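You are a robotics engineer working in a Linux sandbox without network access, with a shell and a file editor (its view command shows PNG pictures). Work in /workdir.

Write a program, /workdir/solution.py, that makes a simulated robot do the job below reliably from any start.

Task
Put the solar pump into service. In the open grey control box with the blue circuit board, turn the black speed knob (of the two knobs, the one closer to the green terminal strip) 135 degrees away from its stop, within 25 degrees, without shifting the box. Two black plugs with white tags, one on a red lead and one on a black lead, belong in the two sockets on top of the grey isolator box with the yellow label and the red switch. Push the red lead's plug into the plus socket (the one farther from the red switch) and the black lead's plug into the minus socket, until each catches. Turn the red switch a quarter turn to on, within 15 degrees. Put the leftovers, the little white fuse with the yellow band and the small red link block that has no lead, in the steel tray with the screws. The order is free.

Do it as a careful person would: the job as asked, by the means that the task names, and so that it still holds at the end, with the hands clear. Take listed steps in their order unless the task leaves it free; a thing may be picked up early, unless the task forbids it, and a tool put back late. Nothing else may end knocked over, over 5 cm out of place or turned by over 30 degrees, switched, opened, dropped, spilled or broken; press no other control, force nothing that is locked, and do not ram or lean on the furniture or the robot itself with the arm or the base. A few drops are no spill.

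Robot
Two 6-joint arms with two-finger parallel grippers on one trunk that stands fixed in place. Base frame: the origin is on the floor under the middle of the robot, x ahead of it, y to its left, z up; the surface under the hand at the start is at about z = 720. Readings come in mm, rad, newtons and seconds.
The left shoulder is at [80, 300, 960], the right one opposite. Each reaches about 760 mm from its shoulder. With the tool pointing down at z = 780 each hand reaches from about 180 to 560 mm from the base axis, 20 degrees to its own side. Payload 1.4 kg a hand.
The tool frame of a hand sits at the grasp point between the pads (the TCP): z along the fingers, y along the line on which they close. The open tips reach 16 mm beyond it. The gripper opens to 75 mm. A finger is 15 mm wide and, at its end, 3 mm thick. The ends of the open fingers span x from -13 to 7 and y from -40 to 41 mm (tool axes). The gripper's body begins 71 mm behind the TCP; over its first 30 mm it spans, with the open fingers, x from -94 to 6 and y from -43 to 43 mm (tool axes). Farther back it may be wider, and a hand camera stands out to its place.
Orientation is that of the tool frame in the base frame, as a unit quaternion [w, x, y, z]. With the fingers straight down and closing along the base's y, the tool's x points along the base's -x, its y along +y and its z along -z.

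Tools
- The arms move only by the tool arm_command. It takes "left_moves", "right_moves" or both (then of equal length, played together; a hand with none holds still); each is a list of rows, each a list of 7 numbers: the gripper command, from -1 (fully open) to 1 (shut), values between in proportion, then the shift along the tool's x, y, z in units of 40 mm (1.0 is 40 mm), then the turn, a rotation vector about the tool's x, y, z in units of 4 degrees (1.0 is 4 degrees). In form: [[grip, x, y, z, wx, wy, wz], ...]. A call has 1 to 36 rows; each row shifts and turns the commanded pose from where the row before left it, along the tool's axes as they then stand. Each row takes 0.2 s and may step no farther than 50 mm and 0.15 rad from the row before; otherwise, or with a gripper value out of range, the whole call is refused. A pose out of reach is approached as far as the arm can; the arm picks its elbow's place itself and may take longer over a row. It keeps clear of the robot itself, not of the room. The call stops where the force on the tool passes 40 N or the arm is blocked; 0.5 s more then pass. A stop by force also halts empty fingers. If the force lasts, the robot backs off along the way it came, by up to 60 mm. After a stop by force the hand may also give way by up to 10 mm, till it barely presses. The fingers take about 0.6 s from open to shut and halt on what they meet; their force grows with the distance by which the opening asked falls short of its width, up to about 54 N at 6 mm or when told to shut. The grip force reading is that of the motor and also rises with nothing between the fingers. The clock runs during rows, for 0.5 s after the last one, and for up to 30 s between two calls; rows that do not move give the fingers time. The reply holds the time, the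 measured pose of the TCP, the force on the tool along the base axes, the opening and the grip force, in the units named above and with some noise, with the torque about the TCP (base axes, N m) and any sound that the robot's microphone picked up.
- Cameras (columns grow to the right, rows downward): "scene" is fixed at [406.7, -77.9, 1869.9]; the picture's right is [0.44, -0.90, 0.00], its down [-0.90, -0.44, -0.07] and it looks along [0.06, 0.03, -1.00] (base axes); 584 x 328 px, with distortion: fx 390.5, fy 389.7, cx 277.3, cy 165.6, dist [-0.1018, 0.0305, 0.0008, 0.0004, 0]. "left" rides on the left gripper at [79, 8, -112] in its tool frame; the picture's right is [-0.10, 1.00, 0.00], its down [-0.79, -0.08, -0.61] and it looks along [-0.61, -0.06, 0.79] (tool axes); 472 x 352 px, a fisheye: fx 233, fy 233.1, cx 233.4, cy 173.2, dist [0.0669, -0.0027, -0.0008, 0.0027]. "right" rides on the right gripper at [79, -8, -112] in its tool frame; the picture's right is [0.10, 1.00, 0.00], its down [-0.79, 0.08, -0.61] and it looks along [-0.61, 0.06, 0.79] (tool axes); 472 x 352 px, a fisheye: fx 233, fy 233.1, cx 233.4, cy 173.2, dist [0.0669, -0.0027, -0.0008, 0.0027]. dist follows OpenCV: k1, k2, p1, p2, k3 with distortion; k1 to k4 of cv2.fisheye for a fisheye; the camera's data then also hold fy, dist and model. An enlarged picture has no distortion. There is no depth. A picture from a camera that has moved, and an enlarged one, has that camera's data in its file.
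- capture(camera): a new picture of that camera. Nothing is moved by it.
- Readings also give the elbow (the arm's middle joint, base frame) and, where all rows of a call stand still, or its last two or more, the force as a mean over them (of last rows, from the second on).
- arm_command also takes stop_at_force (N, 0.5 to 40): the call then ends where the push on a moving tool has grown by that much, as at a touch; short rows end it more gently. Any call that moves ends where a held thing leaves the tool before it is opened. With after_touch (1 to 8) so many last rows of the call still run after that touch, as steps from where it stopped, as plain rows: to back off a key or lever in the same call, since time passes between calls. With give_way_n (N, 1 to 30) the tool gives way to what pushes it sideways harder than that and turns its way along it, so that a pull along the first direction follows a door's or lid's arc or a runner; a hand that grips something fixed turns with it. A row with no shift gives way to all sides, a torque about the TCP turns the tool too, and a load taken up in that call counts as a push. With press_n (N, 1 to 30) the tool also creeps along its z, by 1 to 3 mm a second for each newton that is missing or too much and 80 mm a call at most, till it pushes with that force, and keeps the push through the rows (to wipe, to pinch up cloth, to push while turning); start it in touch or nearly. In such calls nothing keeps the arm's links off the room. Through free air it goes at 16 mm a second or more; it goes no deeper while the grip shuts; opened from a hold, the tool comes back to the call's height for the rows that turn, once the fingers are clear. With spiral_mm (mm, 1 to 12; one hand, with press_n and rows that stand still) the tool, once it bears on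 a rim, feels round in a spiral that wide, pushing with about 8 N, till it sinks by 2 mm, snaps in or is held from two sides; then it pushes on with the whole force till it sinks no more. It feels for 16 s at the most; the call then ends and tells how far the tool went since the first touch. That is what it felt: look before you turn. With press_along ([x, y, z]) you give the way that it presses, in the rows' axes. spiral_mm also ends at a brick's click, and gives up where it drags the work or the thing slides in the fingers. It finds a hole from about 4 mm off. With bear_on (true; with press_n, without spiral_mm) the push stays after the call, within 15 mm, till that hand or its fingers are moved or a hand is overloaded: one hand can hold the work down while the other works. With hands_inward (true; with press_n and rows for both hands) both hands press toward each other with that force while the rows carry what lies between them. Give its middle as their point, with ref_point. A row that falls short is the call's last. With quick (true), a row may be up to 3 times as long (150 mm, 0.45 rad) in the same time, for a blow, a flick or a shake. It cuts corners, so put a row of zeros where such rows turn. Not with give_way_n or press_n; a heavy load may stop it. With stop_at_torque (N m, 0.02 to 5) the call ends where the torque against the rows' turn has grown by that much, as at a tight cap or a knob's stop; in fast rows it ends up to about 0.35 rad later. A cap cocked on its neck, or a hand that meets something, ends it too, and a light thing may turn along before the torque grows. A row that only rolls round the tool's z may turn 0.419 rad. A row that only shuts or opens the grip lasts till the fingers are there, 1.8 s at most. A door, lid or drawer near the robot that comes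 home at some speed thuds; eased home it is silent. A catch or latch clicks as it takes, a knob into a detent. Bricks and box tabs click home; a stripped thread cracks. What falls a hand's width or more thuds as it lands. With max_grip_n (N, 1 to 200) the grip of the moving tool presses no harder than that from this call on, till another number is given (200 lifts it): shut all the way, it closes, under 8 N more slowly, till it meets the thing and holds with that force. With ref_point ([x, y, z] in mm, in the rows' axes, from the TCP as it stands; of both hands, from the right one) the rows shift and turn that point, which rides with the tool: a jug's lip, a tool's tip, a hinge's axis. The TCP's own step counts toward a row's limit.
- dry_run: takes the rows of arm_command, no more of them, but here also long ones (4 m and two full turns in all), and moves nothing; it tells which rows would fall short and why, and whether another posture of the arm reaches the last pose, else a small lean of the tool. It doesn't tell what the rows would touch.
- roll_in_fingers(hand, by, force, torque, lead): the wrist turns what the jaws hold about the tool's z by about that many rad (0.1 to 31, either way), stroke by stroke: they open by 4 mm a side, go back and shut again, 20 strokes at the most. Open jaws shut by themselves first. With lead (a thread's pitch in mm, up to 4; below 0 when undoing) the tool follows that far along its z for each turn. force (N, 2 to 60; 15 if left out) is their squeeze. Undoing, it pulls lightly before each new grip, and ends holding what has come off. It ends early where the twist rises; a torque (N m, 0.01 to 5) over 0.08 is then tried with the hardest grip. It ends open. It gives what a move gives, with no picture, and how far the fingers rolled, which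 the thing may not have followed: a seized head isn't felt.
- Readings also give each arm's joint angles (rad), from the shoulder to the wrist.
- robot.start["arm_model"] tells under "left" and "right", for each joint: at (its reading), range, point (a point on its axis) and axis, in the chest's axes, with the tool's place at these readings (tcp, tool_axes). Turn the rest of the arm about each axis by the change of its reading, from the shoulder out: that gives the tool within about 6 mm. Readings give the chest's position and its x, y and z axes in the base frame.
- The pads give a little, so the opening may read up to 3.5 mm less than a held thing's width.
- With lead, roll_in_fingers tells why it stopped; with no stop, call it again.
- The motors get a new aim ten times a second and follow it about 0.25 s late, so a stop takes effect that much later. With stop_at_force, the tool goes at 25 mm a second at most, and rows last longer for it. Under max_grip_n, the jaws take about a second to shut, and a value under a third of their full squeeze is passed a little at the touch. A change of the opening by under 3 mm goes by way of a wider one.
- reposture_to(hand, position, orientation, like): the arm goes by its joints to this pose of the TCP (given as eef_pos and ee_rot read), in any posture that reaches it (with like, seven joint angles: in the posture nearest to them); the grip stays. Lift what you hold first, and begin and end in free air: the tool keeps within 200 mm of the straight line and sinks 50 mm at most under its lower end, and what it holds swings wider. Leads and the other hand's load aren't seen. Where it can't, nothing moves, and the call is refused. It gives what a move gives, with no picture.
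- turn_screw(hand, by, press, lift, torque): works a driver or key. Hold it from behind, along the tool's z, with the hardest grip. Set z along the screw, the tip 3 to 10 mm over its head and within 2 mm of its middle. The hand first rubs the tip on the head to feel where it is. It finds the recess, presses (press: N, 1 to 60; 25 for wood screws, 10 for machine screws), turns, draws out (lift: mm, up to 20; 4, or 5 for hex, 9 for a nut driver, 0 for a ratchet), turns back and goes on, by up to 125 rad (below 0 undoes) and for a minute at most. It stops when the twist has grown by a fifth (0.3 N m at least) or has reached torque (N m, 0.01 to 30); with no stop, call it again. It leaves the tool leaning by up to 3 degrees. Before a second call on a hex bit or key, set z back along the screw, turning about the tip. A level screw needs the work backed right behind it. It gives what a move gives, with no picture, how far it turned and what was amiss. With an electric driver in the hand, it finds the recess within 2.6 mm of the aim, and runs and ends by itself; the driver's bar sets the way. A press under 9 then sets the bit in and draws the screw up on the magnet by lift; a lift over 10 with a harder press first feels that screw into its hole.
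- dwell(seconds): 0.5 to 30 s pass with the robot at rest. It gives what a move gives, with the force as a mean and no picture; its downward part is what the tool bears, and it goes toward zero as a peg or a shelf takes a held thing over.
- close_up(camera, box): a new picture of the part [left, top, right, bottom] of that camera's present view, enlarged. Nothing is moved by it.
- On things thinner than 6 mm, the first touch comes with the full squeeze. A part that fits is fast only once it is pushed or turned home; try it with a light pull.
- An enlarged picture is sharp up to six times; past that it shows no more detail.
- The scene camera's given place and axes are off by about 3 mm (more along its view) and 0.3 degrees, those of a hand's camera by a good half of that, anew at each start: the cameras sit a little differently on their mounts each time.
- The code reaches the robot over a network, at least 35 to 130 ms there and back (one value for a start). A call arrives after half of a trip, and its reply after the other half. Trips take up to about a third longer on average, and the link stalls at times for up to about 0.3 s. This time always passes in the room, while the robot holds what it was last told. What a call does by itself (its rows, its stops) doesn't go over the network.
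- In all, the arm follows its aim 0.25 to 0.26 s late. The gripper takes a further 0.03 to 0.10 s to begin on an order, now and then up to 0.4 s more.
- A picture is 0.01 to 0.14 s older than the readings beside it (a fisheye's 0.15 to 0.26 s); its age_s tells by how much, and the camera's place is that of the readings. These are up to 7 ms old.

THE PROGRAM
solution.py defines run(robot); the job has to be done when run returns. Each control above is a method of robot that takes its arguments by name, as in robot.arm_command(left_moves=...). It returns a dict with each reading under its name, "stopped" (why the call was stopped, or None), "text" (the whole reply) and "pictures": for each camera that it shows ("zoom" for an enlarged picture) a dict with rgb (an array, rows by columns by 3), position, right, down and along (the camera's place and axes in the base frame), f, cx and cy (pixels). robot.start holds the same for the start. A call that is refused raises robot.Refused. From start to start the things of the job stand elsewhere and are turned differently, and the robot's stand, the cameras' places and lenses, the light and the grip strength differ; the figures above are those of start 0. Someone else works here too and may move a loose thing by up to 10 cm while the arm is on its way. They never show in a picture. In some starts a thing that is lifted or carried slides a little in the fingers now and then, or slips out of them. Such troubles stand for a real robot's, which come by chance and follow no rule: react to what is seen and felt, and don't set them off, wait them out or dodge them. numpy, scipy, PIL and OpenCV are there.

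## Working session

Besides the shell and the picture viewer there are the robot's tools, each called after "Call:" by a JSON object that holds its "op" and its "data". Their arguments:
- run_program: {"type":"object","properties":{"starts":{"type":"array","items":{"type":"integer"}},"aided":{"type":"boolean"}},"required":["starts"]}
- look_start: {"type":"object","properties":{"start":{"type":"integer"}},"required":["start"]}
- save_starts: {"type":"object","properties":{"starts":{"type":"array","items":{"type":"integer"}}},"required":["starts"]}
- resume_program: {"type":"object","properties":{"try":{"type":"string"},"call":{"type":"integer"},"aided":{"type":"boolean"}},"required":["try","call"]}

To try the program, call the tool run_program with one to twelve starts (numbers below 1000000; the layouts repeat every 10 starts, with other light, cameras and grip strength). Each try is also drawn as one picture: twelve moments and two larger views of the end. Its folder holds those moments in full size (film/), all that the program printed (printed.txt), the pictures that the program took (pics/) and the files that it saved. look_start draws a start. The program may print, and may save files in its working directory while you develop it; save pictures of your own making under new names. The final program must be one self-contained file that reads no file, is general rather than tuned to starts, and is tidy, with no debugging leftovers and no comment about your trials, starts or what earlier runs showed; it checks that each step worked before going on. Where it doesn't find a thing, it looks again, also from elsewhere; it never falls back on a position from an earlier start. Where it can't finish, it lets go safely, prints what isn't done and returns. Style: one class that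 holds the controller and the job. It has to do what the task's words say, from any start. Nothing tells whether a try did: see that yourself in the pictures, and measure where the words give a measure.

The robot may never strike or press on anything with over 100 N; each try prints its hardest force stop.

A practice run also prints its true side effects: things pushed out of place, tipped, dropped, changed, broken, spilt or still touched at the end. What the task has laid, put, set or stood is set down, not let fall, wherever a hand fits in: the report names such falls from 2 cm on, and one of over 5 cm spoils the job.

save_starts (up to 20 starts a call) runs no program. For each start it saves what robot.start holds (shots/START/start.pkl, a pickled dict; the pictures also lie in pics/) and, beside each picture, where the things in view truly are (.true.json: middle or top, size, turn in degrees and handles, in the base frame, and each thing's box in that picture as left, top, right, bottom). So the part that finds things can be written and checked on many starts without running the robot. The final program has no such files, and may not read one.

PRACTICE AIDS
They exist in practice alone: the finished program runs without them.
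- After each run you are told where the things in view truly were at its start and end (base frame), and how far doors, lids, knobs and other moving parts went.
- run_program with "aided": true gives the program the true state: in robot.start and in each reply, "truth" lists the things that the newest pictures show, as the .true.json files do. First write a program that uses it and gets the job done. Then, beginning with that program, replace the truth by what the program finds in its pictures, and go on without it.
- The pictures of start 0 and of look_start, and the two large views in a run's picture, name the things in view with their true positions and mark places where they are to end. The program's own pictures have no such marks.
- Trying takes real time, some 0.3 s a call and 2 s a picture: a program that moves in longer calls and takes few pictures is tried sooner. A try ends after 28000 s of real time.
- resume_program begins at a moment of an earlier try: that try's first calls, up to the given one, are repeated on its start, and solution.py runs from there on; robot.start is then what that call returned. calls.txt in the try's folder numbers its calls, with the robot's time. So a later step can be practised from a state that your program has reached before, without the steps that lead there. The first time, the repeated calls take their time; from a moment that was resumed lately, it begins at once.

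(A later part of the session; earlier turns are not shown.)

```bash
cd /workdir && cat src/10_core.py src/20_cam.py
```

```text
class PumpJob:
    """The controller and the job."""

    def __init__(self, robot):
        self.robot = robot
        self.reading = robot.start
        self.lenses = robot.start["pictures"]
        self.arms = {hand: self.read_arm_model(hand) for hand in HANDS}
        self.room = np.zeros(len(ROOM_SPREAD))
        self.views = []
        self.pairs = np.zeros((0, 8))
        self.random = np.random.default_rng(0)
        self.places = {}
        self.matings = {}
        self.knob_stop = None

    # ---------------------------------------------------------------- arm model

    def read_arm_model(self, hand):
        start, lens = self.robot.start, self.lenses[hand]
        model = start["arm_model"][hand]
        chest = pose(start["chest position"], np.transpose(start["chest axes"]))
        tool = pose(model["tcp"], Rotation.from_matrix(np.transpose(model["tool_axes"])).as_matrix())
        return Record(zero=np.array(model["at"])[JOINTS], limits=np.array(model["range"])[JOINTS],
                      points=carry(chest, np.array(model["point"])[JOINTS]),
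                      axes=unit(np.array(model["axis"])[JOINTS] @ chest[:3, :3].T), tool=chest @ tool,
                      mount=np.linalg.inv(chest @ tool) @ self.lens_pose(lens), errors=np.zeros(len(ARM_SPREAD)),
                      aim=self.read_pose(hand), grip=-1.0, sag=np.zeros(6), load=None, hold=None, parked=False)

    def joints(self, hand):
        return np.array(self.reading[hand + "_joint angles"])[JOINTS]

    def read_pose(self, hand):
        w, x, y, z = self.reading[hand + "_ee_rot"]
        return pose(self.reading[hand + "_eef_pos"], Rotation.from_quat([x, y, z, w]).as_matrix())

    def chain(self, hand, joints, base=np.eye(4)):
        """The tool's pose, and a point on and the direction of each joint's axis."""
        arm = self.arms[hand]
        turn, shift = base[:3, :3], base[:3, 3]
        points, axes = np.empty((6, 3)), np.empty((6, 3))
        for i in range(6):
            points[i], axes[i] = turn @ arm.points[i] + shift, turn @ arm.axes[i]
            turn = turn @ rotation(arm.axes[i] * (joints[i] - arm.zero[i]))
            shift = points[i] - turn @ arm.points[i]
        return pose(shift, turn) @ arm.tool, points, axes

    def weight_torques(self, hand, joints):
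        tool, points, axes = self.chain(hand, joints)
        middles = np.array([points[0], (points[1] + points[2]) / 2, (points[2] + points[3]) / 2, points[4],
                            points[5], carry(tool, [10, 0, -110])])
        masses = np.array(LINK_MASSES)
        levers = np.cumsum((middles * masses[:, None])[::-1], 0)[::-1] - points * np.cumsum(masses[::-1])[::-1, None]
        return 9.81e-3 * (levers[:, 0] * axes[:, 1] - levers[:, 1] * axes[:, 0])

    def true_chain(self, hand, joints, play=0.0):
        """As chain, with the arm's errors as they have been fitted."""
        arm = self.arms[hand]
        tilt = rotation(arm.errors[12:15])
        base = pose(arm.points[0] - tilt @ arm.points[0] + arm.errors[15:18], tilt)
        bend = arm.errors[:6] + arm.errors[6:12] * self.weight_torques(hand, joints)
        return self.chain(hand, joints + bend + play, base)

    def tool(self, hand):
        """Where the tool truly is."""
        joints = self.joints(hand)
        return self.true_chain(hand, joints)[0] @ np.linalg.inv(self.chain(hand, joints)[0]) @ self.read_pose(hand)

    def solve(self, hand, goal, seed=None, margin=0.03, model=None):
        """Joint angles that bring the tool to goal, and by how much they miss it."""
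        arm, model = self.arms[hand], model or self.true_chain
        low, high = arm.limits[:, 0] + margin, arm.limits[:, 1] - margin
        low[2] = max(low[2], 0.3 + 2 * margin)
        if seed is None:
            out = goal[:3, 3] - 150 * goal[:3, 2] - arm.points[0]
            seed = np.array([np.radians(bearing(out)) * arm.axes[0, 2], 0.6, 1.5, 0.6, 1.57, 0.0])
        joints = np.array(seed)
        for _ in range(40):
            tool, points, axes = model(hand, joints)
            miss = np.r_[goal[:3, 3] - tool[:3, 3], 200 * rotation_vector(goal[:3, :3] @ tool[:3, :3].T)]
            slopes = np.vstack([np.cross(axes, tool[:3, 3] - points).T, 200 * axes.T])
            step = np.linalg.solve(slopes.T @ slopes + 30 * np.eye(6), slopes.T @ miss)
            stuck = (joints <= low) & (step < 0) | (joints >= high) & (step > 0)
            if stuck.any():
                slopes[:, stuck] = 0
                step = np.linalg.solve(slopes.T @ slopes + 30 * np.eye(6), slopes.T @ miss)
            if np.abs(step).max() < 5e-5:
                break
            joints = np.clip(joints + step * min(1.0, 0.5 / np.abs(step).max()), low, high)
        return joints, np.linalg.norm(miss)

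    def reaches(self, hand, *goals, margin=0.08):
        return all(self.clear(goal) for goal in goals) and all(
            self.solve(hand, goal, margin=margin, model=self.chain)[1] < 1 for goal in goals)

    def clear(self, tool):
        """Whether the hand keeps off the bench and the robot's stand."""
        x, _, z = carry(tool, HAND_OUTLINE).T
        return z.min() > self.bench + 27 and ((x > STAND_FRONT + 5) | (z > STAND_TOP + 10)).all()

    def outward(self, hand, point):
        """The azimuth of a point as seen from the arm's shoulder."""
        return bearing(point[:3] - self.arms[hand].points[0])

    @property
    def bench(self):
        return BENCH_HEIGHT + self.room[6]

    # ---------------------------------------------------------------- motion

    def call(self, control, **arguments):
        reply = getattr(self.robot, control)(**arguments)
        if "left_eef_pos" in reply:
            self.reading = reply
        return reply

    def send(self, hand, aims, rest=1, **options):
        """Plays a list of commanded poses. Returns why the robot stopped, or None."""
        arm, rows = self.arms[hand], []
        for aim in aims:
            distance, angle = gap(arm.aim, aim)
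            count = int(max(distance / 45, angle / 8)) + 1
            for between in [blend(arm.aim, aim, (i + 1) / count) for i in range(count)]:
                step = np.linalg.inv(arm.aim) @ between
                rows.append([arm.grip, *step[:3, 3] / 40, *np.degrees(rotation_vector(step[:3, :3])) / 4])
                arm.aim, arm.parked = between, False
        rows = np.array(rows + [[arm.grip] + [0] * 6] * rest, float).tolist()
        for first in range(0, len(rows), 36):
            reply = self.call("arm_command", **{hand + "_moves": rows[first:first + 36]}, **options)
            if reply["stopped"]:
                arm.aim = self.read_pose(hand)
                return reply["stopped"]
        return None

    def aim_for(self, hand, joints):
        """The pose to command so that the soft joints come to the given angles."""
        arm = self.arms[hand]
        return self.chain(hand, np.clip(joints + arm.sag, *arm.limits.T))[0]

    def aim_with(self, hand, goal, point, force):
        """The pose to command so that the tool, at goal, pushes with a force (N) at a point."""
        joints = self.solve(hand, goal, self.joints(hand))[0]
        _, points, axes = self.true_chain(hand, joints)
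        return self.aim_for(hand, joints + np.cross(axes, point - points) @ force * 1e-3 / JOINT_STIFFNESS)

    def follow(self, hand, path):
        """Takes the joints along a path, each aimed ahead by the dead band of its friction."""
        arm, before, aims = self.arms[hand], self.joints(hand), []
        aimed = self.solve(hand, arm.aim, before, margin=0.0, model=self.chain)[0]
        lead = np.clip(aimed - before - arm.sag, -DEAD_BAND, DEAD_BAND)
        for joints in path:
            lead = np.clip(lead + 4 * (joints - before), -DEAD_BAND, DEAD_BAND)
            aims.append(self.aim_for(hand, joints + lead))
            before = joints
        return self.send(hand, aims)

    def line(self, hand, *goals, step=15.0):
        """Moves the tool along straight lines, by step mm a row."""
        here, joints, path = self.tool(hand), self.joints(hand), []
        for goal in goals:
            distance, angle = gap(here, goal)
            count = int(max(distance, 4 * angle) / step) + 1
            for i in range(count):
                joints = self.solve(hand, blend(here, goal, (i + 1) / count), joints)[0]
                path.append(joints)
            here = goal
        return self.follow(hand, path)

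    def route(self, hand, start, goal):
        """Joint angles along a straight line on which the wrist turns the way its joints allow."""
        first, last = self.solve(hand, start, self.joints(hand))[0], self.solve(hand, goal)[0]
        count = int(max(gap(start, goal)[0], 270 * np.abs(last - first).max()) / 35) + 1
        path = []
        for share in np.arange(1, count + 1) / count:
            seed = first + share * (last - first)
            between = pose(blend(start, goal, share)[:3, 3], self.true_chain(hand, seed)[0][:3, :3])
            path.append(self.solve(hand, between, seed)[0])
        return path

    def travel(self, hand, goal, height=150.0):
        """Goes to goal by a way that keeps the tool at least height over the bench and the hand off the stand."""
        here = self.tool(hand)
        for lowest in self.bench + height + np.arange(0, 120, 20):
            start, end = (shifted(tool, max(0.0, lowest - tool[2, 3]) * UP) for tool in (here, goal))
            path = self.route(hand, start, end)
            if all(self.clear(self.true_chain(hand, joints)[0]) for joints in path):
                break
        if gap(here, start)[0] > 5:
            self.line(hand, start, step=20)
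        if self.follow(hand, path) or gap(self.tool(hand), end)[0] > 35:
            raise RuntimeError(f"the {hand} arm was held up")
        if gap(end, goal)[0] > 1:
            self.line(hand, goal, step=20)

    def settle(self, hand, goal, senses=1, tolerance=1.2):
        """Brings the tool to goal with a run-up of each joint in a given sense, so that friction acts the same
        way each time, and learns from what is left over how far the joints sag."""
        arm, target = self.arms[hand], self.solve(hand, goal, self.joints(hand))[0]
        for _ in range(4):
            self.send(hand, [self.aim_for(hand, target + senses * (share * (RUN_UP + DEAD_BAND) - RUN_UP))
                             for share in (0, 0, 0.25, 0.5, 0.75, 1)])
            joints, here = self.joints(hand), self.tool(hand)
            wanted = self.solve(hand, goal @ np.linalg.inv(here) @ self.true_chain(hand, joints)[0], joints)[0]
            arm.sag = np.clip(arm.sag + 0.7 * (wanted - joints), -0.03, 0.03)
            if gap(here, goal)[0] < tolerance:
                break

    def approach(self, hand, goal, offset):
        """Settles at an offset from goal, then goes straight in without turning any joint back."""
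        start = shifted(goal, offset)
        self.line(hand, start)
        first, last = (self.solve(hand, tool, self.joints(hand))[0] for tool in (start, goal))
        senses = np.where(last < first, -1, 1)
        self.settle(hand, start, senses)
        count = int(np.linalg.norm(offset) / 6) + 1
        self.send(hand, [self.aim_for(hand, first + (last - first) * (i + 1) / count + senses * DEAD_BAND)
                         for i in range(count)])

    def open_to(self, hand, width):
        grip = float(1 - 2 * width / FULL_OPENING)
        self.arms[hand].load = None
        if grip != self.arms[hand].grip:
            self.arms[hand].grip = grip
            self.send(hand, [])

    def close(self, hand, force):
        """Shuts the fingers with a force in N and returns the opening that is left."""
        self.arms[hand].grip = 1.0
        self.send(hand, [], rest=6, max_grip_n=force)
        return self.opening(hand)

    def opening(self, hand):
        return self.reading[hand + "_grip_width"]

    def park(self, *hands):
        for hand in hands:
            arm, azimuth = self.arms[hand], 60 * SIDE[hand]
            if not arm.parked:
                spot = np.r_[arm.points[0, :2], self.bench + 280] + 230 * heading(azimuth)
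                self.travel(hand, pose(spot, pointing(azimuth, 0)), 200)
                arm.parked = True

    # ---------------------------------------------------------------- cameras

    @staticmethod
    def lens_pose(picture):
        axes = np.transpose([picture["right"], picture["down"], picture["along"]])
        return pose(picture["position"], Rotation.from_matrix(axes).as_matrix())

    def make_view(self, camera, picture):
        view = Record(camera=camera, picture=picture, read=self.lens_pose(picture), play=np.zeros(6))
        if camera in HANDS:
            view.joints, view.opening = self.joints(camera), self.opening(camera)
        return view

    def mount_error(self, hand):
        errors = self.arms[hand].errors
        return pose(errors[21:24], rotation(errors[18:21]))

    def eye(self, view):
        """The true pose of the camera that took a view."""
        if view.camera not in HANDS:
            return pose(view.read[:3, 3] + self.room[3:6], rotation(self.room[:3]) @ view.read[:3, :3])
        return (self.true_chain(view.camera, view.joints, view.play)[0]
                @ np.linalg.inv(self.chain(view.camera, view.joints)[0]) @ view.read @ self.mount_error(view.camera))

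    def eye_in_tool(self, hand):
        return self.arms[hand].mount @ self.mount_error(hand)

    @staticmethod
    def pixels(picture, local):
        """Where points, given in the camera's axes, show in its picture."""
        x, y, z = local[..., 0], local[..., 1], local[..., 2]
        if picture.get("model") == "fisheye":
            radius = np.hypot(x, y) + 1e-9
            angle = np.arctan2(radius, z)
            scale = angle * np.polyval(np.r_[picture["dist"][::-1], 1], angle ** 2) / radius
            x, y = x * scale, y * scale
        else:
            x, y = x / np.maximum(z, 1e-3), y / np.maximum(z, 1e-3)
            if "dist" in picture:
                k1, k2, p1, p2, k3 = picture["dist"]
                square = np.minimum(x * x + y * y, 4.0)
                scale = np.polyval([k3, k2, k1, 1], square)
                x, y = (x * scale + 2 * p1 * x * y + p2 * (square + 2 * x * x),
                        y * scale + 2 * p2 * x * y + p1 * (square + 2 * y * y))
        return np.stack([picture["f"] * x + picture["cx"], picture.get("fy", picture["f"]) * y + picture["cy"]], -1)

    def hold_still(self, camera):
        """Waits until a hand's camera is at rest, since a picture is older than its readings."""
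        for _ in range(6 if camera in HANDS else 0):
            before = self.read_pose(camera)
            self.call("dwell", seconds=0.5)
            if gap(before, self.read_pose(camera))[0] < 0.5:
                break

    def capture(self, camera):
        self.hold_still(camera)
        return self.make_view(camera, self.call("capture", camera=camera)["pictures"][camera])

    def zoom(self, camera, point, radius):
        """An enlarged view of what lies within radius of a point, or None if the camera cannot see it."""
        self.hold_still(camera)
        lens = self.lenses[camera]
        eye = self.tool(camera) @ self.eye_in_tool(camera) if camera in HANDS else self.eye(self.make_view(camera, lens))
        local = carry(np.linalg.inv(eye), point)
        middle, half = self.pixels(lens, local), max(12.0, radius * lens["f"] / np.linalg.norm(local))
        size = lens["rgb"].shape[1::-1]
        low, high = np.clip(middle - half, 0, size).astype(int), np.clip(middle + half, 0, size).astype(int)
        if local[2] <= 0 or (high - low).min() < 0.7 * half:
            return None
        reply = self.call("close_up", camera=camera, box=[*low.tolist(), *high.tolist()])
        return self.make_view(camera, reply["pictures"]["zoom"])

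    def sample(self, view, points, eye=None):
        """The colours that a view shows at an array of points, and where it shows them past the fingers."""
        local = carry(np.linalg.inv(self.eye(view) if eye is None else eye), points)
        spots = self.pixels(view.picture, local).astype(np.float32)
        rgb = view.picture["rgb"]
        valid = (spots > 1).all(-1) & (spots < np.array(rgb.shape[1::-1]) - 2).all(-1) & (local[..., 2] > 0)
        if eye is None:
            x, _, z = view.read[:3, 3]
            share = np.clip((z - STAND_TOP) / np.maximum(z - points[..., 2], 1), 0, 1)
            valid &= (x + share * (points[..., 0] - x) > STAND_FRONT) | (share == 0)
        if view.camera in HANDS and eye is None:
            mount = self.eye_in_tool(view.camera)
            rays = local @ mount[:3, :3].T
            hits = mount[:3, 3] + rays * ((7 - mount[0, 3]) / np.minimum(rays[..., 0], -1e-6))[..., None]
            depth, across = FINGER_TIP + 6 - hits[..., 2], np.abs(hits[..., 1])
            between = (across < view.opening / 2 - 7.5) & (depth < 60)
            valid &= (depth < 0) | (across > view.opening / 2 + 8.5 + 0.6 * depth) | between
            valid &= local[..., 2] > 0.5 * np.linalg.norm(local, axis=-1)
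        return cv2.remap(rgb, spots, None, cv2.INTER_LINEAR, borderMode=cv2.BORDER_REPLICATE), valid

    def top_view(self, view, height, scale, middle=None, radius=None):
        """A view redrawn on the level plane at height: columns along x, rows along y, scale mm a pixel."""
        if middle is None:
            x0, x1, y0, y1 = BENCH_AREA
            coarse = np.stack([*np.meshgrid(np.arange(x0, x1, 10.0), np.arange(y0, y1, 10.0))], -1)
            coarse = np.dstack([coarse, np.full(coarse.shape[:2], height)])
            seen = self.sample(view, coarse)[1] & self.near(view, coarse)
            if seen.sum() < 20:
                return None
            (x0, y0), (x1, y1) = coarse[seen].min(0)[:2] - 10, coarse[seen].max(0)[:2] + 10
        else:
            (x0, y0), (x1, y1) = middle[:2] - radius, middle[:2] + radius
        x, y = np.meshgrid(np.arange(x0, x1, scale), np.arange(y0, y1, scale))
        points = np.dstack([x, y, np.full(x.shape, height)])
        rgb, valid = self.sample(view, points)
        return Record(rgb=rgb, valid=valid & self.near(view, points), origin=points[0, 0], scale=scale,
                      eye=self.eye(view)[:3, 3], log=np.log(rgb.astype(np.float32) + 12))

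    def near(self, view, points):
        return (np.linalg.norm(points - view.read[:3, 3], axis=-1) < 480) | (view.camera not in HANDS)

    @staticmethod
    def spot(top, column, row):
        return top.origin + top.scale * np.stack([column, row, 0 * np.asarray(row)], -1)

    # ---------------------------------------------------------------- self-calibration

    def remember(self, view):
        """Keeps a view and pairs its landmarks with those of the views kept before."""
        top = view and self.top_view(view, self.bench + 15, 1.0)
        if not top:
            return
        grey = top.log.mean(2)
        grey = np.clip(128 + 110 * (grey - local_mean(grey, top.valid, 15)) * top.valid, 0, 255).astype(np.uint8)
        sift = cv2.SIFT_create(contrastThreshold=0.015, edgeThreshold=6, enable_precise_upscale=True)
        found = sift.detect(grey, cv2.erode(top.valid.astype(np.uint8), np.ones((11, 11), np.uint8)))
        found = sorted({key.pt: key for key in found if 2.2 < key.size < 16}.values(), key=lambda key: -key.response)
        found = [cv2.KeyPoint(*key.pt, key.size, 0, key.response, key.octave) for key in found[:900]]
        rays, places, looks = np.zeros((0, 3)), np.zeros((0, 3)), np.zeros((0, 128))
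        if found:
            found, looks = sift.compute(grey, found)
            places = self.spot(top, *np.array([key.pt for key in found]).T)
            rays = unit(places - top.eye) @ self.eye(view)[:3, :3]
            looks = np.sqrt(looks / (looks.sum(1, keepdims=True) + 1e-6))
        view.marks = Record(places=places, rays=rays, looks=looks)
        for index, other in enumerate(self.views):
            if np.linalg.norm(other.read[:3, 3] - view.read[:3, 3]) > 25:
                theirs, ours = self.pair_up(other.marks, view.marks)
                ends = np.tile([index, len(self.views)], (len(ours), 1))
                self.pairs = np.vstack([self.pairs, np.hstack([ends, other.marks.rays[theirs], rays[ours]])])
        self.views.append(view)

    @staticmethod
    def pair_up(first, second):
        if min(len(first.rays), len(second.rays)) < 5:
            return [], []
        likeness = first.looks @ second.looks.T
        likeness[np.linalg.norm(first.places[:, None] - second.places, axis=2) > 100] = 0
        rows, best = np.arange(len(likeness)), likeness.argmax(1)
        score, mutual = likeness[rows, best], likeness.argmax(0)[best] == rows
        likeness[rows, best] = 0
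        good = np.flatnonzero(mutual & (score > 0.9) & (1 - score < 0.55 * (1 - likeness.max(1))))
        if len(good) < 4:
            return [], []
        good = good[np.argsort(first.places[good, 1])]
        cells = np.unique(np.round(first.places[good, :2] / 14), axis=0, return_index=True)[1]
        good = good[np.sort(cells)][::len(cells) // 40 + 1]
        return good, best[good]

    def misfits(self, first, second):
        """For each pair of rays, given as origins and directions: how far they pass each other and how
        far over the bench they meet, both in pixels, and that height in mm."""
        (origin_a, ray_a), (origin_b, ray_b) = first, second
        normal = np.cross(ray_a, ray_b)
        sine = np.linalg.norm(normal, axis=1) + 1e-9
        base = origin_b - origin_a
        reach_a = np.sum(np.cross(base, ray_b) * normal, 1) / sine ** 2
        reach_b = np.sum(np.cross(base, ray_a) * normal, 1) / sine ** 2
        height = (origin_a[:, 2] + reach_a * ray_a[:, 2] + origin_b[:, 2] + reach_b * ray_b[:, 2]) / 2 - self.bench
        pixel = np.hypot(np.clip(reach_a, 150, 300), np.clip(reach_b, 150, 300)) / 233
        return np.stack([np.sum(base * normal, 1) / sine / pixel, height * sine / pixel, height], 1)

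    def view_slopes(self, index, eye, count):
        """How a view's turn and shift change with each of the unknowns."""
        view, slopes = self.views[index], np.zeros((6, count))
        if view.camera not in HANDS:
            slopes[:, :6] = np.eye(6)
            return slopes
        _, points, axes = self.true_chain(view.camera, view.joints, view.play)
        joints = np.vstack([axes.T, np.cross(axes, eye[:3, 3] - points).T])
        base = np.eye(6)
        base[3:, :3] = np.cross(np.eye(3), eye[:3, 3] - points[0]).T
        first = len(ROOM_SPREAD) + len(ARM_SPREAD) * HANDS.index(view.camera)
        slopes[:, first:first + len(ARM_SPREAD)] = np.hstack(
            [joints, joints * self.weight_torques(view.camera, view.joints), base, np.kron(np.eye(2), eye[:3, :3])])
        first = count - 6 * (len(self.views) - index)
        slopes[:, first:first + 6] = joints
        return slopes

    def adjust(self, widths=(1.0, 0.6, 0.4, 0.4)):
        """Fits the errors of arms and cameras so that paired rays meet. Returns the good pairs per camera."""
        unknowns = [self.room, *(self.arms[hand].errors for hand in HANDS), *(view.play for view in self.views)]
        spread = np.r_[ROOM_SPREAD, ARM_SPREAD, ARM_SPREAD, np.tile(PLAY_SPREAD, len(self.views))]
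        ends, count = self.pairs[:, :2].astype(int).T, len(self.pairs)
        for width in widths:
            eyes = np.array([self.eye(view) for view in self.views])
            rays = [(eyes[end, :3, 3], np.einsum("nij,nj->ni", eyes[end, :3, :3], self.pairs[:, 2 + 3 * k:5 + 3 * k]))
                    for k, end in enumerate(ends)]
            misfit = self.misfits(*rays)
            changes = []
            for k, (origin, ray) in enumerate(rays):
                nudged = [(origin, ray + 1e-6 * np.cross(axis, ray)) for axis in np.eye(3)]
                nudged += [(origin + 1e-6 * axis, ray) for axis in np.eye(3)]
                changes += [(self.misfits(*((one, rays[1]), (rays[0], one))[k]) - misfit) / 1e-6 for one in nudged]
            changes = np.stack(changes, -1)
            columns = (6 * ends.T[:, :, None] + np.arange(6)).ravel()
            chain = sparse.csr_matrix(np.vstack([self.view_slopes(i, eye, len(spread)) for i, eye in enumerate(eyes)]))
            weight = width ** 2 / (width ** 2 + misfit[:, 0] ** 2) ** 2
            on_bench = np.maximum(0, 1 - (misfit[:, 2] / (2 + 4 * width)) ** 2) ** 2 * (width < 2)
            normal, pull = np.diag(spread ** -2), np.concatenate(unknowns) / spread ** 2
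            for k, share in enumerate((weight, 0.3 * weight * on_bench)):
                slopes = sparse.csr_matrix((changes[:, k].ravel(), (np.repeat(np.arange(count), 12), columns)),
                                           (count, 6 * len(eyes))) @ chain
                if k:
                    rise = -changes[:, 1, 5] - changes[:, 1, 11]
                    slopes += sparse.csr_matrix((rise, (np.arange(count), np.full(count, 6))), slopes.shape)
                normal += (slopes.T @ sparse.diags(share) @ slopes).toarray()
                pull += slopes.T @ (share * misfit[:, k])
            steps = np.split(np.linalg.solve(normal, pull), np.cumsum([len(part) for part in unknowns]))
            for part, step in zip(unknowns, steps):
                part -= step
        cameras = np.array([view.camera for view in self.views])[ends[:, np.abs(misfit[:, 0]) < 0.5]]
        return {camera: int((cameras == camera).any(0).sum()) for camera in self.lenses}

    def scene_views(self):
        """Enlarged views of the whole bench from the scene camera."""
        views = (self.zoom("scene", np.array([x, y, self.bench]), 125)
                 for x in (260, 470, 680) for y in (-350, -115, 115, 350))
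        return [view for view in views if view]

    def sweep(self, hand):
        """Views of the arm's half of the bench, from postures that differ in every joint."""
        views = []
        self.open_to(hand, FULL_OPENING)
        for x, y, height, swing, tilt, roll in (
                (270, 330, 190, 0, 0, 0), (400, 320, 200, 25, 15, -50), (520, 300, 230, 0, 20, 0),
                (560, 230, 230, -15, 42, 20), (500, 200, 200, 30, 30, 55), (480, 80, 220, -25, 30, -40),
                (420, 60, 170, 10, 10, 70), (330, 20, 190, 0, -10, -10), (260, 130, 170, -30, 10, -80),
                (380, 200, 160, 0, 35, 0)):
            spot = np.array([x, y * SIDE[hand], self.bench + height])
            axes = pointing(self.outward(hand, spot) + swing * SIDE[hand], tilt, roll * SIDE[hand])
            self.travel(hand, pose(spot, axes))
            views.append(self.capture(hand))
        self.park(hand)
        return views

    def calibrate(self):
        self.park(*HANDS)
        for view in self.scene_views() + self.sweep("left") + self.sweep("right"):
            self.remember(view)
        return self.adjust((20, 12, 8, 5, 3, 2.2, 1.5, 1.2, 1.0, 0.8, 0.6, 0.5, 0.4, 0.4))
```

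```bash
cd /workdir && cat src/30_see.py src/35_find.py src/40_handle.py
```

```text
    # ---------------------------------------------------------------- seeing things

    def likeness(self, thing, view, places, span, plane=np.eye(4)):
        """How well a view shows a thing at each of some places, from the tints span mm to either side of its edges."""
        points = thing.edges[:, :3] + span * np.array([-1, 1])[:, None, None] * thing.edges[:, 3:]
        x, y, z = points.reshape(-1, 3).T
        cos, sin = np.cos(np.radians(places[:, 3:])), np.sin(np.radians(places[:, 3:]))
        points = places[:, None, :3] + np.dstack([cos * x - sin * y, sin * x + cos * y, 0 * cos + z])
        rgb, valid = self.sample(view, carry(plane, points))
        inner, outer = np.split(np.log(rgb + np.float32(12)), 2, axis=1)
        valid = np.logical_and(*np.split(valid, 2, axis=1))
        steps = np.sum((inner - outer) * thing.tints, -1)
        steps = valid * steps / np.sqrt(0.6 + steps ** 2)
        groups = (steps @ thing.members + 0.03) / (valid @ thing.members + 0.1)
        return groups.mean(1) - 0.7 * groups.std(1)

    def fit(self, thing, view, place, spread, pivot=(0, 0), count=600, plane=np.eye(4)):
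        """The sighting of a thing near a given place that a view bears out best."""
        best, spread, pivot = np.array([place], float), np.array(spread, float), complex(*pivot[:2])
        finest = max(thing.span, 1.3 * np.linalg.norm(view.read[:3, 3] - carry(plane, place[:3])) / view.picture["f"])
        for step in range(8):
            parents = best[np.arange(count if step == 0 else 200) % len(best)]
            places = parents + spread * self.random.uniform(-1, 1, parents.shape)
            places[:len(best)] = best
            swing = pivot * (np.exp(1j * np.radians(parents[:, 3])) - np.exp(1j * np.radians(places[:, 3])))
            places[:, :2] += np.c_[swing.real, swing.imag]
            scores = self.likeness(thing, view, places, max(finest, min(0.6 * spread[0], 3.0)), plane)
            best, spread = places[np.argsort(-scores)[:max(1, 8 - 2 * step)]], np.minimum(0.6 * spread, [6, 6, 6, 9])
        return Record(place=best[0], score=scores.max(), view=view)

    def seeds(self, seed, view, middle, radius, count=5):
        """The places in a view where a tinted blob or ring stands out most from its surroundings."""
        top = self.top_view(view, self.bench + seed.at[2], 0.5 if seed.hollow else min(seed.size / 4, 3.0), middle, radius)
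        if not top:
            return []
        layer, size = top.log @ seed.tint.astype(np.float32), seed.size / top.scale
        strength = local_mean(layer, top.valid, size) - local_mean(layer, top.valid, 2.2 * size)
        if seed.hollow:
            off = np.hypot(*np.mgrid[-2 * size:2 * size + 1, -2 * size:2 * size + 1]) - size
            lines = np.tanh(3 * (layer - blur(layer, 3)))
            strength = cv2.filter2D(lines, -1, np.float32((1 - (off / 1.5) ** 2) * np.exp(-(off / 1.5) ** 2 / 2)))
        strength = strength * top.valid
        rows, columns = np.nonzero((strength == cv2.dilate(strength, np.ones((2 * int(size) + 3,) * 2))) & (strength > 0))
        best = np.argsort(-strength[rows, columns])[:count]
        return self.spot(top, columns[best], rows[best])

    def sightings(self, thing, views, middle=None, radius=None):
        """The places at which views may show a thing, with their scores."""
        found = []
        for look in (thing, *thing.other_looks):
            seed = look.seed
            for view in filter(None, views):
                for point in self.seeds(seed, view, middle, radius):
                    found.append(self.fit(look, view, [*(point - seed.at)[:2], self.bench, 0],
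                                          [seed.reach, seed.reach, 0, 180], seed.at, max(800, int(200 * seed.reach))))
        return found

    def side_fit(self, thing, view, frame, spread):
        """Fits an outline in the plane through a frame's x axis that faces the camera. Returns score and pose."""
        along = frame[:3, 0]
        across = unit(np.cross(self.eye(view)[:3, 3] - frame[:3, 3], along))
        plane = pose(frame[:3, 3], np.c_[along, across, np.cross(along, across)])
        sighting = self.fit(thing, view, np.zeros(4), spread, count=6000, plane=plane)
        return sighting.score, plane @ level(sighting.place)

    def tints_at(self, sighting, points, tint):
        rgb = self.sample(sighting.view, carry(level(sighting.place), points))[0]
        return np.log(rgb + 12.0) @ tint

    def lead_colour(self, sighting):
        """The colour of the lead at what was taken for a plug, or None if its body is not dark."""
        def patch(first, last, half_width, tint):
            x, y = np.meshgrid(np.arange(first, last), np.arange(-half_width, half_width + 0.1, 0.5))
            return self.tints_at(sighting, np.dstack([x, y, 0 * x + 8]), tint)

        if np.median(patch(-83, -69, 1, BRIGHT)) - np.percentile(patch(-55, -12, 3, BRIGHT), 90) < 1.5:
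            return None
        return "red" if np.median(patch(-98, -88, 3, RED).max(0)) > 0.9 else "black"

    def pointer_angle(self, sighting):
        """Where the white line on the speed knob points, in the frame of the knobs."""
        angles = np.arange(0, 360, 2)
        points = np.array([[radius * heading(angle) + KNOBS.seed.at for angle in angles] for radius in (2.6, 3.2, 3.8)])
        profile = self.tints_at(sighting, points, BRIGHT).mean(0)
        return angles[np.argmax(sum(np.roll(profile, shift) for shift in range(-3, 4)))]

    # ---------------------------------------------------------------- finding things

    def viewpoint(self, hand, point, distance, swing=0.0, least_tilt=0):
        """A pose that has a point in clear view of the hand's camera, as steep as the arm reaches, or None."""
        past_stand = about("y", np.clip((STAND_FRONT + 130 - point[0]) / 4, 0, 30))
        for tilt in range(least_tilt, 75, 5):
            axes = past_stand @ pointing(self.outward(hand, point) + swing, tilt)
            goal = pose(point - axes @ [79 - 0.21 * distance, 0, distance - 117], axes)
            if self.reaches(hand, goal, margin=0.1):
                return goal
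        return None

    def look(self, point, radius, hand=None):
        """An enlarged view from the given hand, or else from the one that is best placed, or None."""
        hands = [hand] if hand else [hand for hand in HANDS if self.arms[hand].load] or (
            HANDS if point[1] > 40 else HANDS[::-1])
        for hand in hands:
            goal = self.viewpoint(hand, point, 215 + 0.7 * radius)
            if goal is not None:
                self.park(other(hand))
                if not self.arms[hand].load:
                    self.open_to(hand, FULL_OPENING)
                self.travel(hand, goal)
                return self.zoom(hand, point, radius)
        return None

    def shortlist(self, thing, sightings, least):
        """The best sightings of a thing that lie apart from each other."""
        kept = []
        for sighting in sorted(sightings, key=lambda sighting: -sighting.score):
            if sighting.score < least or any(np.linalg.norm(sighting.place[:2] - old.place[:2]) < 20 for old in kept):
                continue
            if not hasattr(thing, "lead") or self.lead_colour(sighting) == thing.lead:
                kept.append(sighting)
        return kept[:4]

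    def recognise(self, thing, view, place, reach):
        """The sighting of a thing within reach of a place in a close view, or None."""
        if view is None:
            return None
        place = np.r_[place[:2], self.bench, place[3]]
        seen = self.sightings(thing, [view], carry(level(place), thing.seed.at), reach + thing.seed.reach)
        seen += [self.fit(look, view, place, [8, 8, 0, 10], thing.middle, 2000) for look in (thing, *thing.other_looks)]
        seen = self.shortlist(thing, seen, thing.good)
        if not seen:
            return None
        self.places[thing.name] = seen[0].place
        return seen[0]

    def searches(self, thing):
        """Views in which to look for a thing, from ever wider searches."""
        last = self.places.get(thing.name)
        yield self.views if last is None else [self.look(carry(level(last), thing.middle), 170)]
        self.park(*HANDS)
        yield self.scene_views()
        points = [np.array([x, y, self.bench]) for x in (260, 430, 600) for y in (-340, -170, 0, 170, 340)]
        for point in sorted(points, key=lambda point: 0 if last is None else np.linalg.norm(point - last[:3])):
            yield [self.look(point, 140)]

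    def guesses(self, thing):
        if thing.name in self.places:
            yield self.places[thing.name]
        for views in self.searches(thing):
            for sighting in self.shortlist(thing, self.sightings(thing, views), 0.85 * thing.good):
                yield sighting.place

    def find(self, thing):
        """A sighting of a thing that a close view from a hand confirms."""
        for place in self.guesses(thing):
            view = self.look(carry(level(place), thing.middle), thing.radius + 25)
            sighting = self.recognise(thing, view, place, 30)
            if sighting:
                return sighting
        raise RuntimeError(f"the {thing.name} was not found")

    # ---------------------------------------------------------------- picking and placing

    @staticmethod
    def grip(thing, flip, lean, side=0.0):
        """The tool's pose in a thing's frame, with the fingers across it and their tips just over the bench."""
        axes = about("x", side) @ pointing(flip, lean)
        half = thing.width / 2 + 9
        lowest = min((axes @ [x, y, 0])[2] for x in (-7.5, 7.5) for y in (-half, half))
        depth = (thing.hold[2] + lowest) / -axes[2, 2]
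        return pose(thing.hold - axes @ [-1, 0, FINGER_TIP - depth], axes)

    @staticmethod
    def turned(thing, place, degrees):
        """The pose of a thing that is turned about the point at which it is held."""
        return level(place) @ pose(thing.hold, about("z", degrees)) @ pose(np.negative(thing.hold))

    @staticmethod
    def backed_off(tool):
        return shifted(tool, 25 * UP - 75 * tool[:3, 2])

    def pick_ups(self, thing, place, hands=HANDS, leans=None):
        """The ways to pick a thing up, the plainest first. The closing fingers take up a little skew."""
        leans = leans or [(flip, lean) for flip in (0, 180) for lean in range(-30, 50, 10)]
        ways = [Record(hand=hand, hold=self.grip(thing, flip, lean, side), skew=skew,
                       cost=abs(lean) / 10 + abs(side) / 3 + abs(skew) / 5)
                for hand in hands for flip, lean in leans for side in (0, -8, 8) for skew in (0, -12, 12)]
        for way in sorted(ways, key=lambda way: way.cost):
            tool = self.turned(thing, place, way.skew) @ way.hold
            if self.reaches(way.hand, tool, shifted(tool, 30 * UP), self.backed_off(tool), margin=0.06):
                yield way

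    def first_reached(self, hand, hold, goals):
        """The first of some goals at which a hand can set down what it holds, or None."""
        for goal in goals:
            tool = level(goal.place) @ hold
            if self.reaches(hand, tool, shifted(tool, 40 * UP), margin=0.06):
                return goal
        return None

    def plan(self, thing, place, goals):
        """The cheapest way to pick a thing up that lets it be set down at one of the goals, or None."""
        best, cost = None, np.inf
        for way in self.pick_ups(thing, place):
            if way.cost + goals[0].cost >= cost:
                break
            goal = self.first_reached(way.hand, way.hold, [goal for goal in goals if way.cost + goal.cost < cost])
            if goal:
                best, cost = way, way.cost + goal.cost
        return best

    def holds(self, hand, thing):
        return -4.0 < self.opening(hand) - thing.width < 3.5

    def check_load(self, hand):
        arm = self.arms[hand]
        if not self.holds(hand, arm.load):
            thing, arm.load = arm.load, None
            raise RuntimeError(f"the {thing.name} slipped from the fingers")

    def pick(self, thing, place, way):
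        hand, arm = way.hand, self.arms[way.hand]
        self.park(other(hand))
        self.open_to(hand, FULL_OPENING)
        self.travel(hand, self.backed_off(self.turned(thing, place, way.skew) @ way.hold))
        sighting = self.recognise(thing, self.zoom(hand, carry(level(place), thing.middle), thing.radius + 25), place, 20)
        turn = sighting and wrap(sighting.place[3] - place[3], thing.symmetry)
        if not sighting or abs(turn) > 8:
            raise RuntimeError(f"the {thing.name} has moved")
        tool = self.turned(thing, np.r_[sighting.place[:3], place[3] + turn], way.skew) @ way.hold
        self.open_to(hand, thing.width + 18)
        self.approach(hand, tool, 28 * UP)
        self.close(hand, thing.squeeze)
        if not self.holds(hand, thing):
            self.open_to(hand, thing.width + 18)
            self.line(hand, shifted(tool, 50 * UP))
            raise RuntimeError(f"the fingers missed the {thing.name}")
        arm.load, arm.hold = thing, way.hold
        self.line(hand, shifted(tool, 50 * UP), step=10)
        self.check_load(hand)

    def put_down(self, hand, place):
        arm = self.arms[hand]
        thing, tool = arm.load, level(place) @ arm.hold
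        self.travel(hand, shifted(tool, 45 * UP), 70)
        self.places[thing.name] = place
        self.check_load(hand)
        self.approach(hand, tool, 28 * UP)
        self.open_to(hand, thing.width + 6)
        self.line(hand, shifted(tool, 50 * UP), step=8)

    def clutter(self, view, points):
        """How much a view's brightness changes between neighbours in a grid of points."""
        rgb, valid = self.sample(view, points)
        grey = blur(np.log(rgb + np.float32(12)).mean(2), 0.8)
        return np.where(valid, np.minimum(np.hypot(*np.gradient(grey)), 0.15), 0.05)

    def free_spots(self, thing):
        """Places on the open bench between the arms, in every direction, the emptiest first."""
        middle = np.array([340.0, 0.0, self.bench])
        view, goals = self.zoom("scene", middle, 170), []
        known = [carry(level(self.places[item.name]), item.middle) for item in (FUSE, LINK, TRAY, RED_PLUG, BLACK_PLUG)
                 if item.name in self.places and item.name != thing.name]
        patch = np.dstack([*np.mgrid[-50:51:2, -50:51:2], np.zeros((51, 51))])
        for spot in [middle + (x, y, 0) for x in (-30, 10, 50) for y in range(-120, 121, 40)]:
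            crowding = sum(max(0.0, 130 - np.linalg.norm((spot - place)[:2])) for place in known) / 10
            cost = crowding + 100 * self.clutter(view, spot + patch).mean() + abs(spot[1]) / 100
            goals.append(Record(spot=spot, cost=cost))
        return [Record(place=np.r_[goal.spot - thing.hold[0] * heading(turn), turn], cost=goal.cost)
                for goal in sorted(goals, key=lambda goal: goal.cost)[:4] for turn in range(0, 360, 20)]

    def restage(self, thing, place, suits):
        """Moves a thing to a free spot that suits the next step."""
        goals = [goal for goal in self.free_spots(thing) if suits(goal.place)]
        for goal in goals:
            goal.cost += abs(wrap(goal.place[3] - place[3])) / 40
        goals.sort(key=lambda goal: goal.cost)
        way = goals and self.plan(thing, place, goals)
        if not way:
            raise RuntimeError(f"the {thing.name} is out of reach")
        self.pick(thing, place, way)
        self.put_down(way.hand, self.first_reached(way.hand, way.hold, goals).place)

    def let_go(self):
        """Sets down whatever is still held and takes the fingers out of the way."""
        for hand, arm in self.arms.items():
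            if arm.load and self.holds(hand, arm.load):
                goal = self.first_reached(hand, arm.hold, self.free_spots(arm.load))
                if goal:
                    self.travel(hand, shifted(level(goal.place) @ arm.hold, 100 * UP))
                    self.put_down(hand, goal.place)
            if not arm.parked:
                self.open_to(hand, max(self.opening(hand), 26.0))
                self.line(hand, shifted(self.tool(hand), 30 * UP - 30 * self.tool(hand)[:3, 2]))
```

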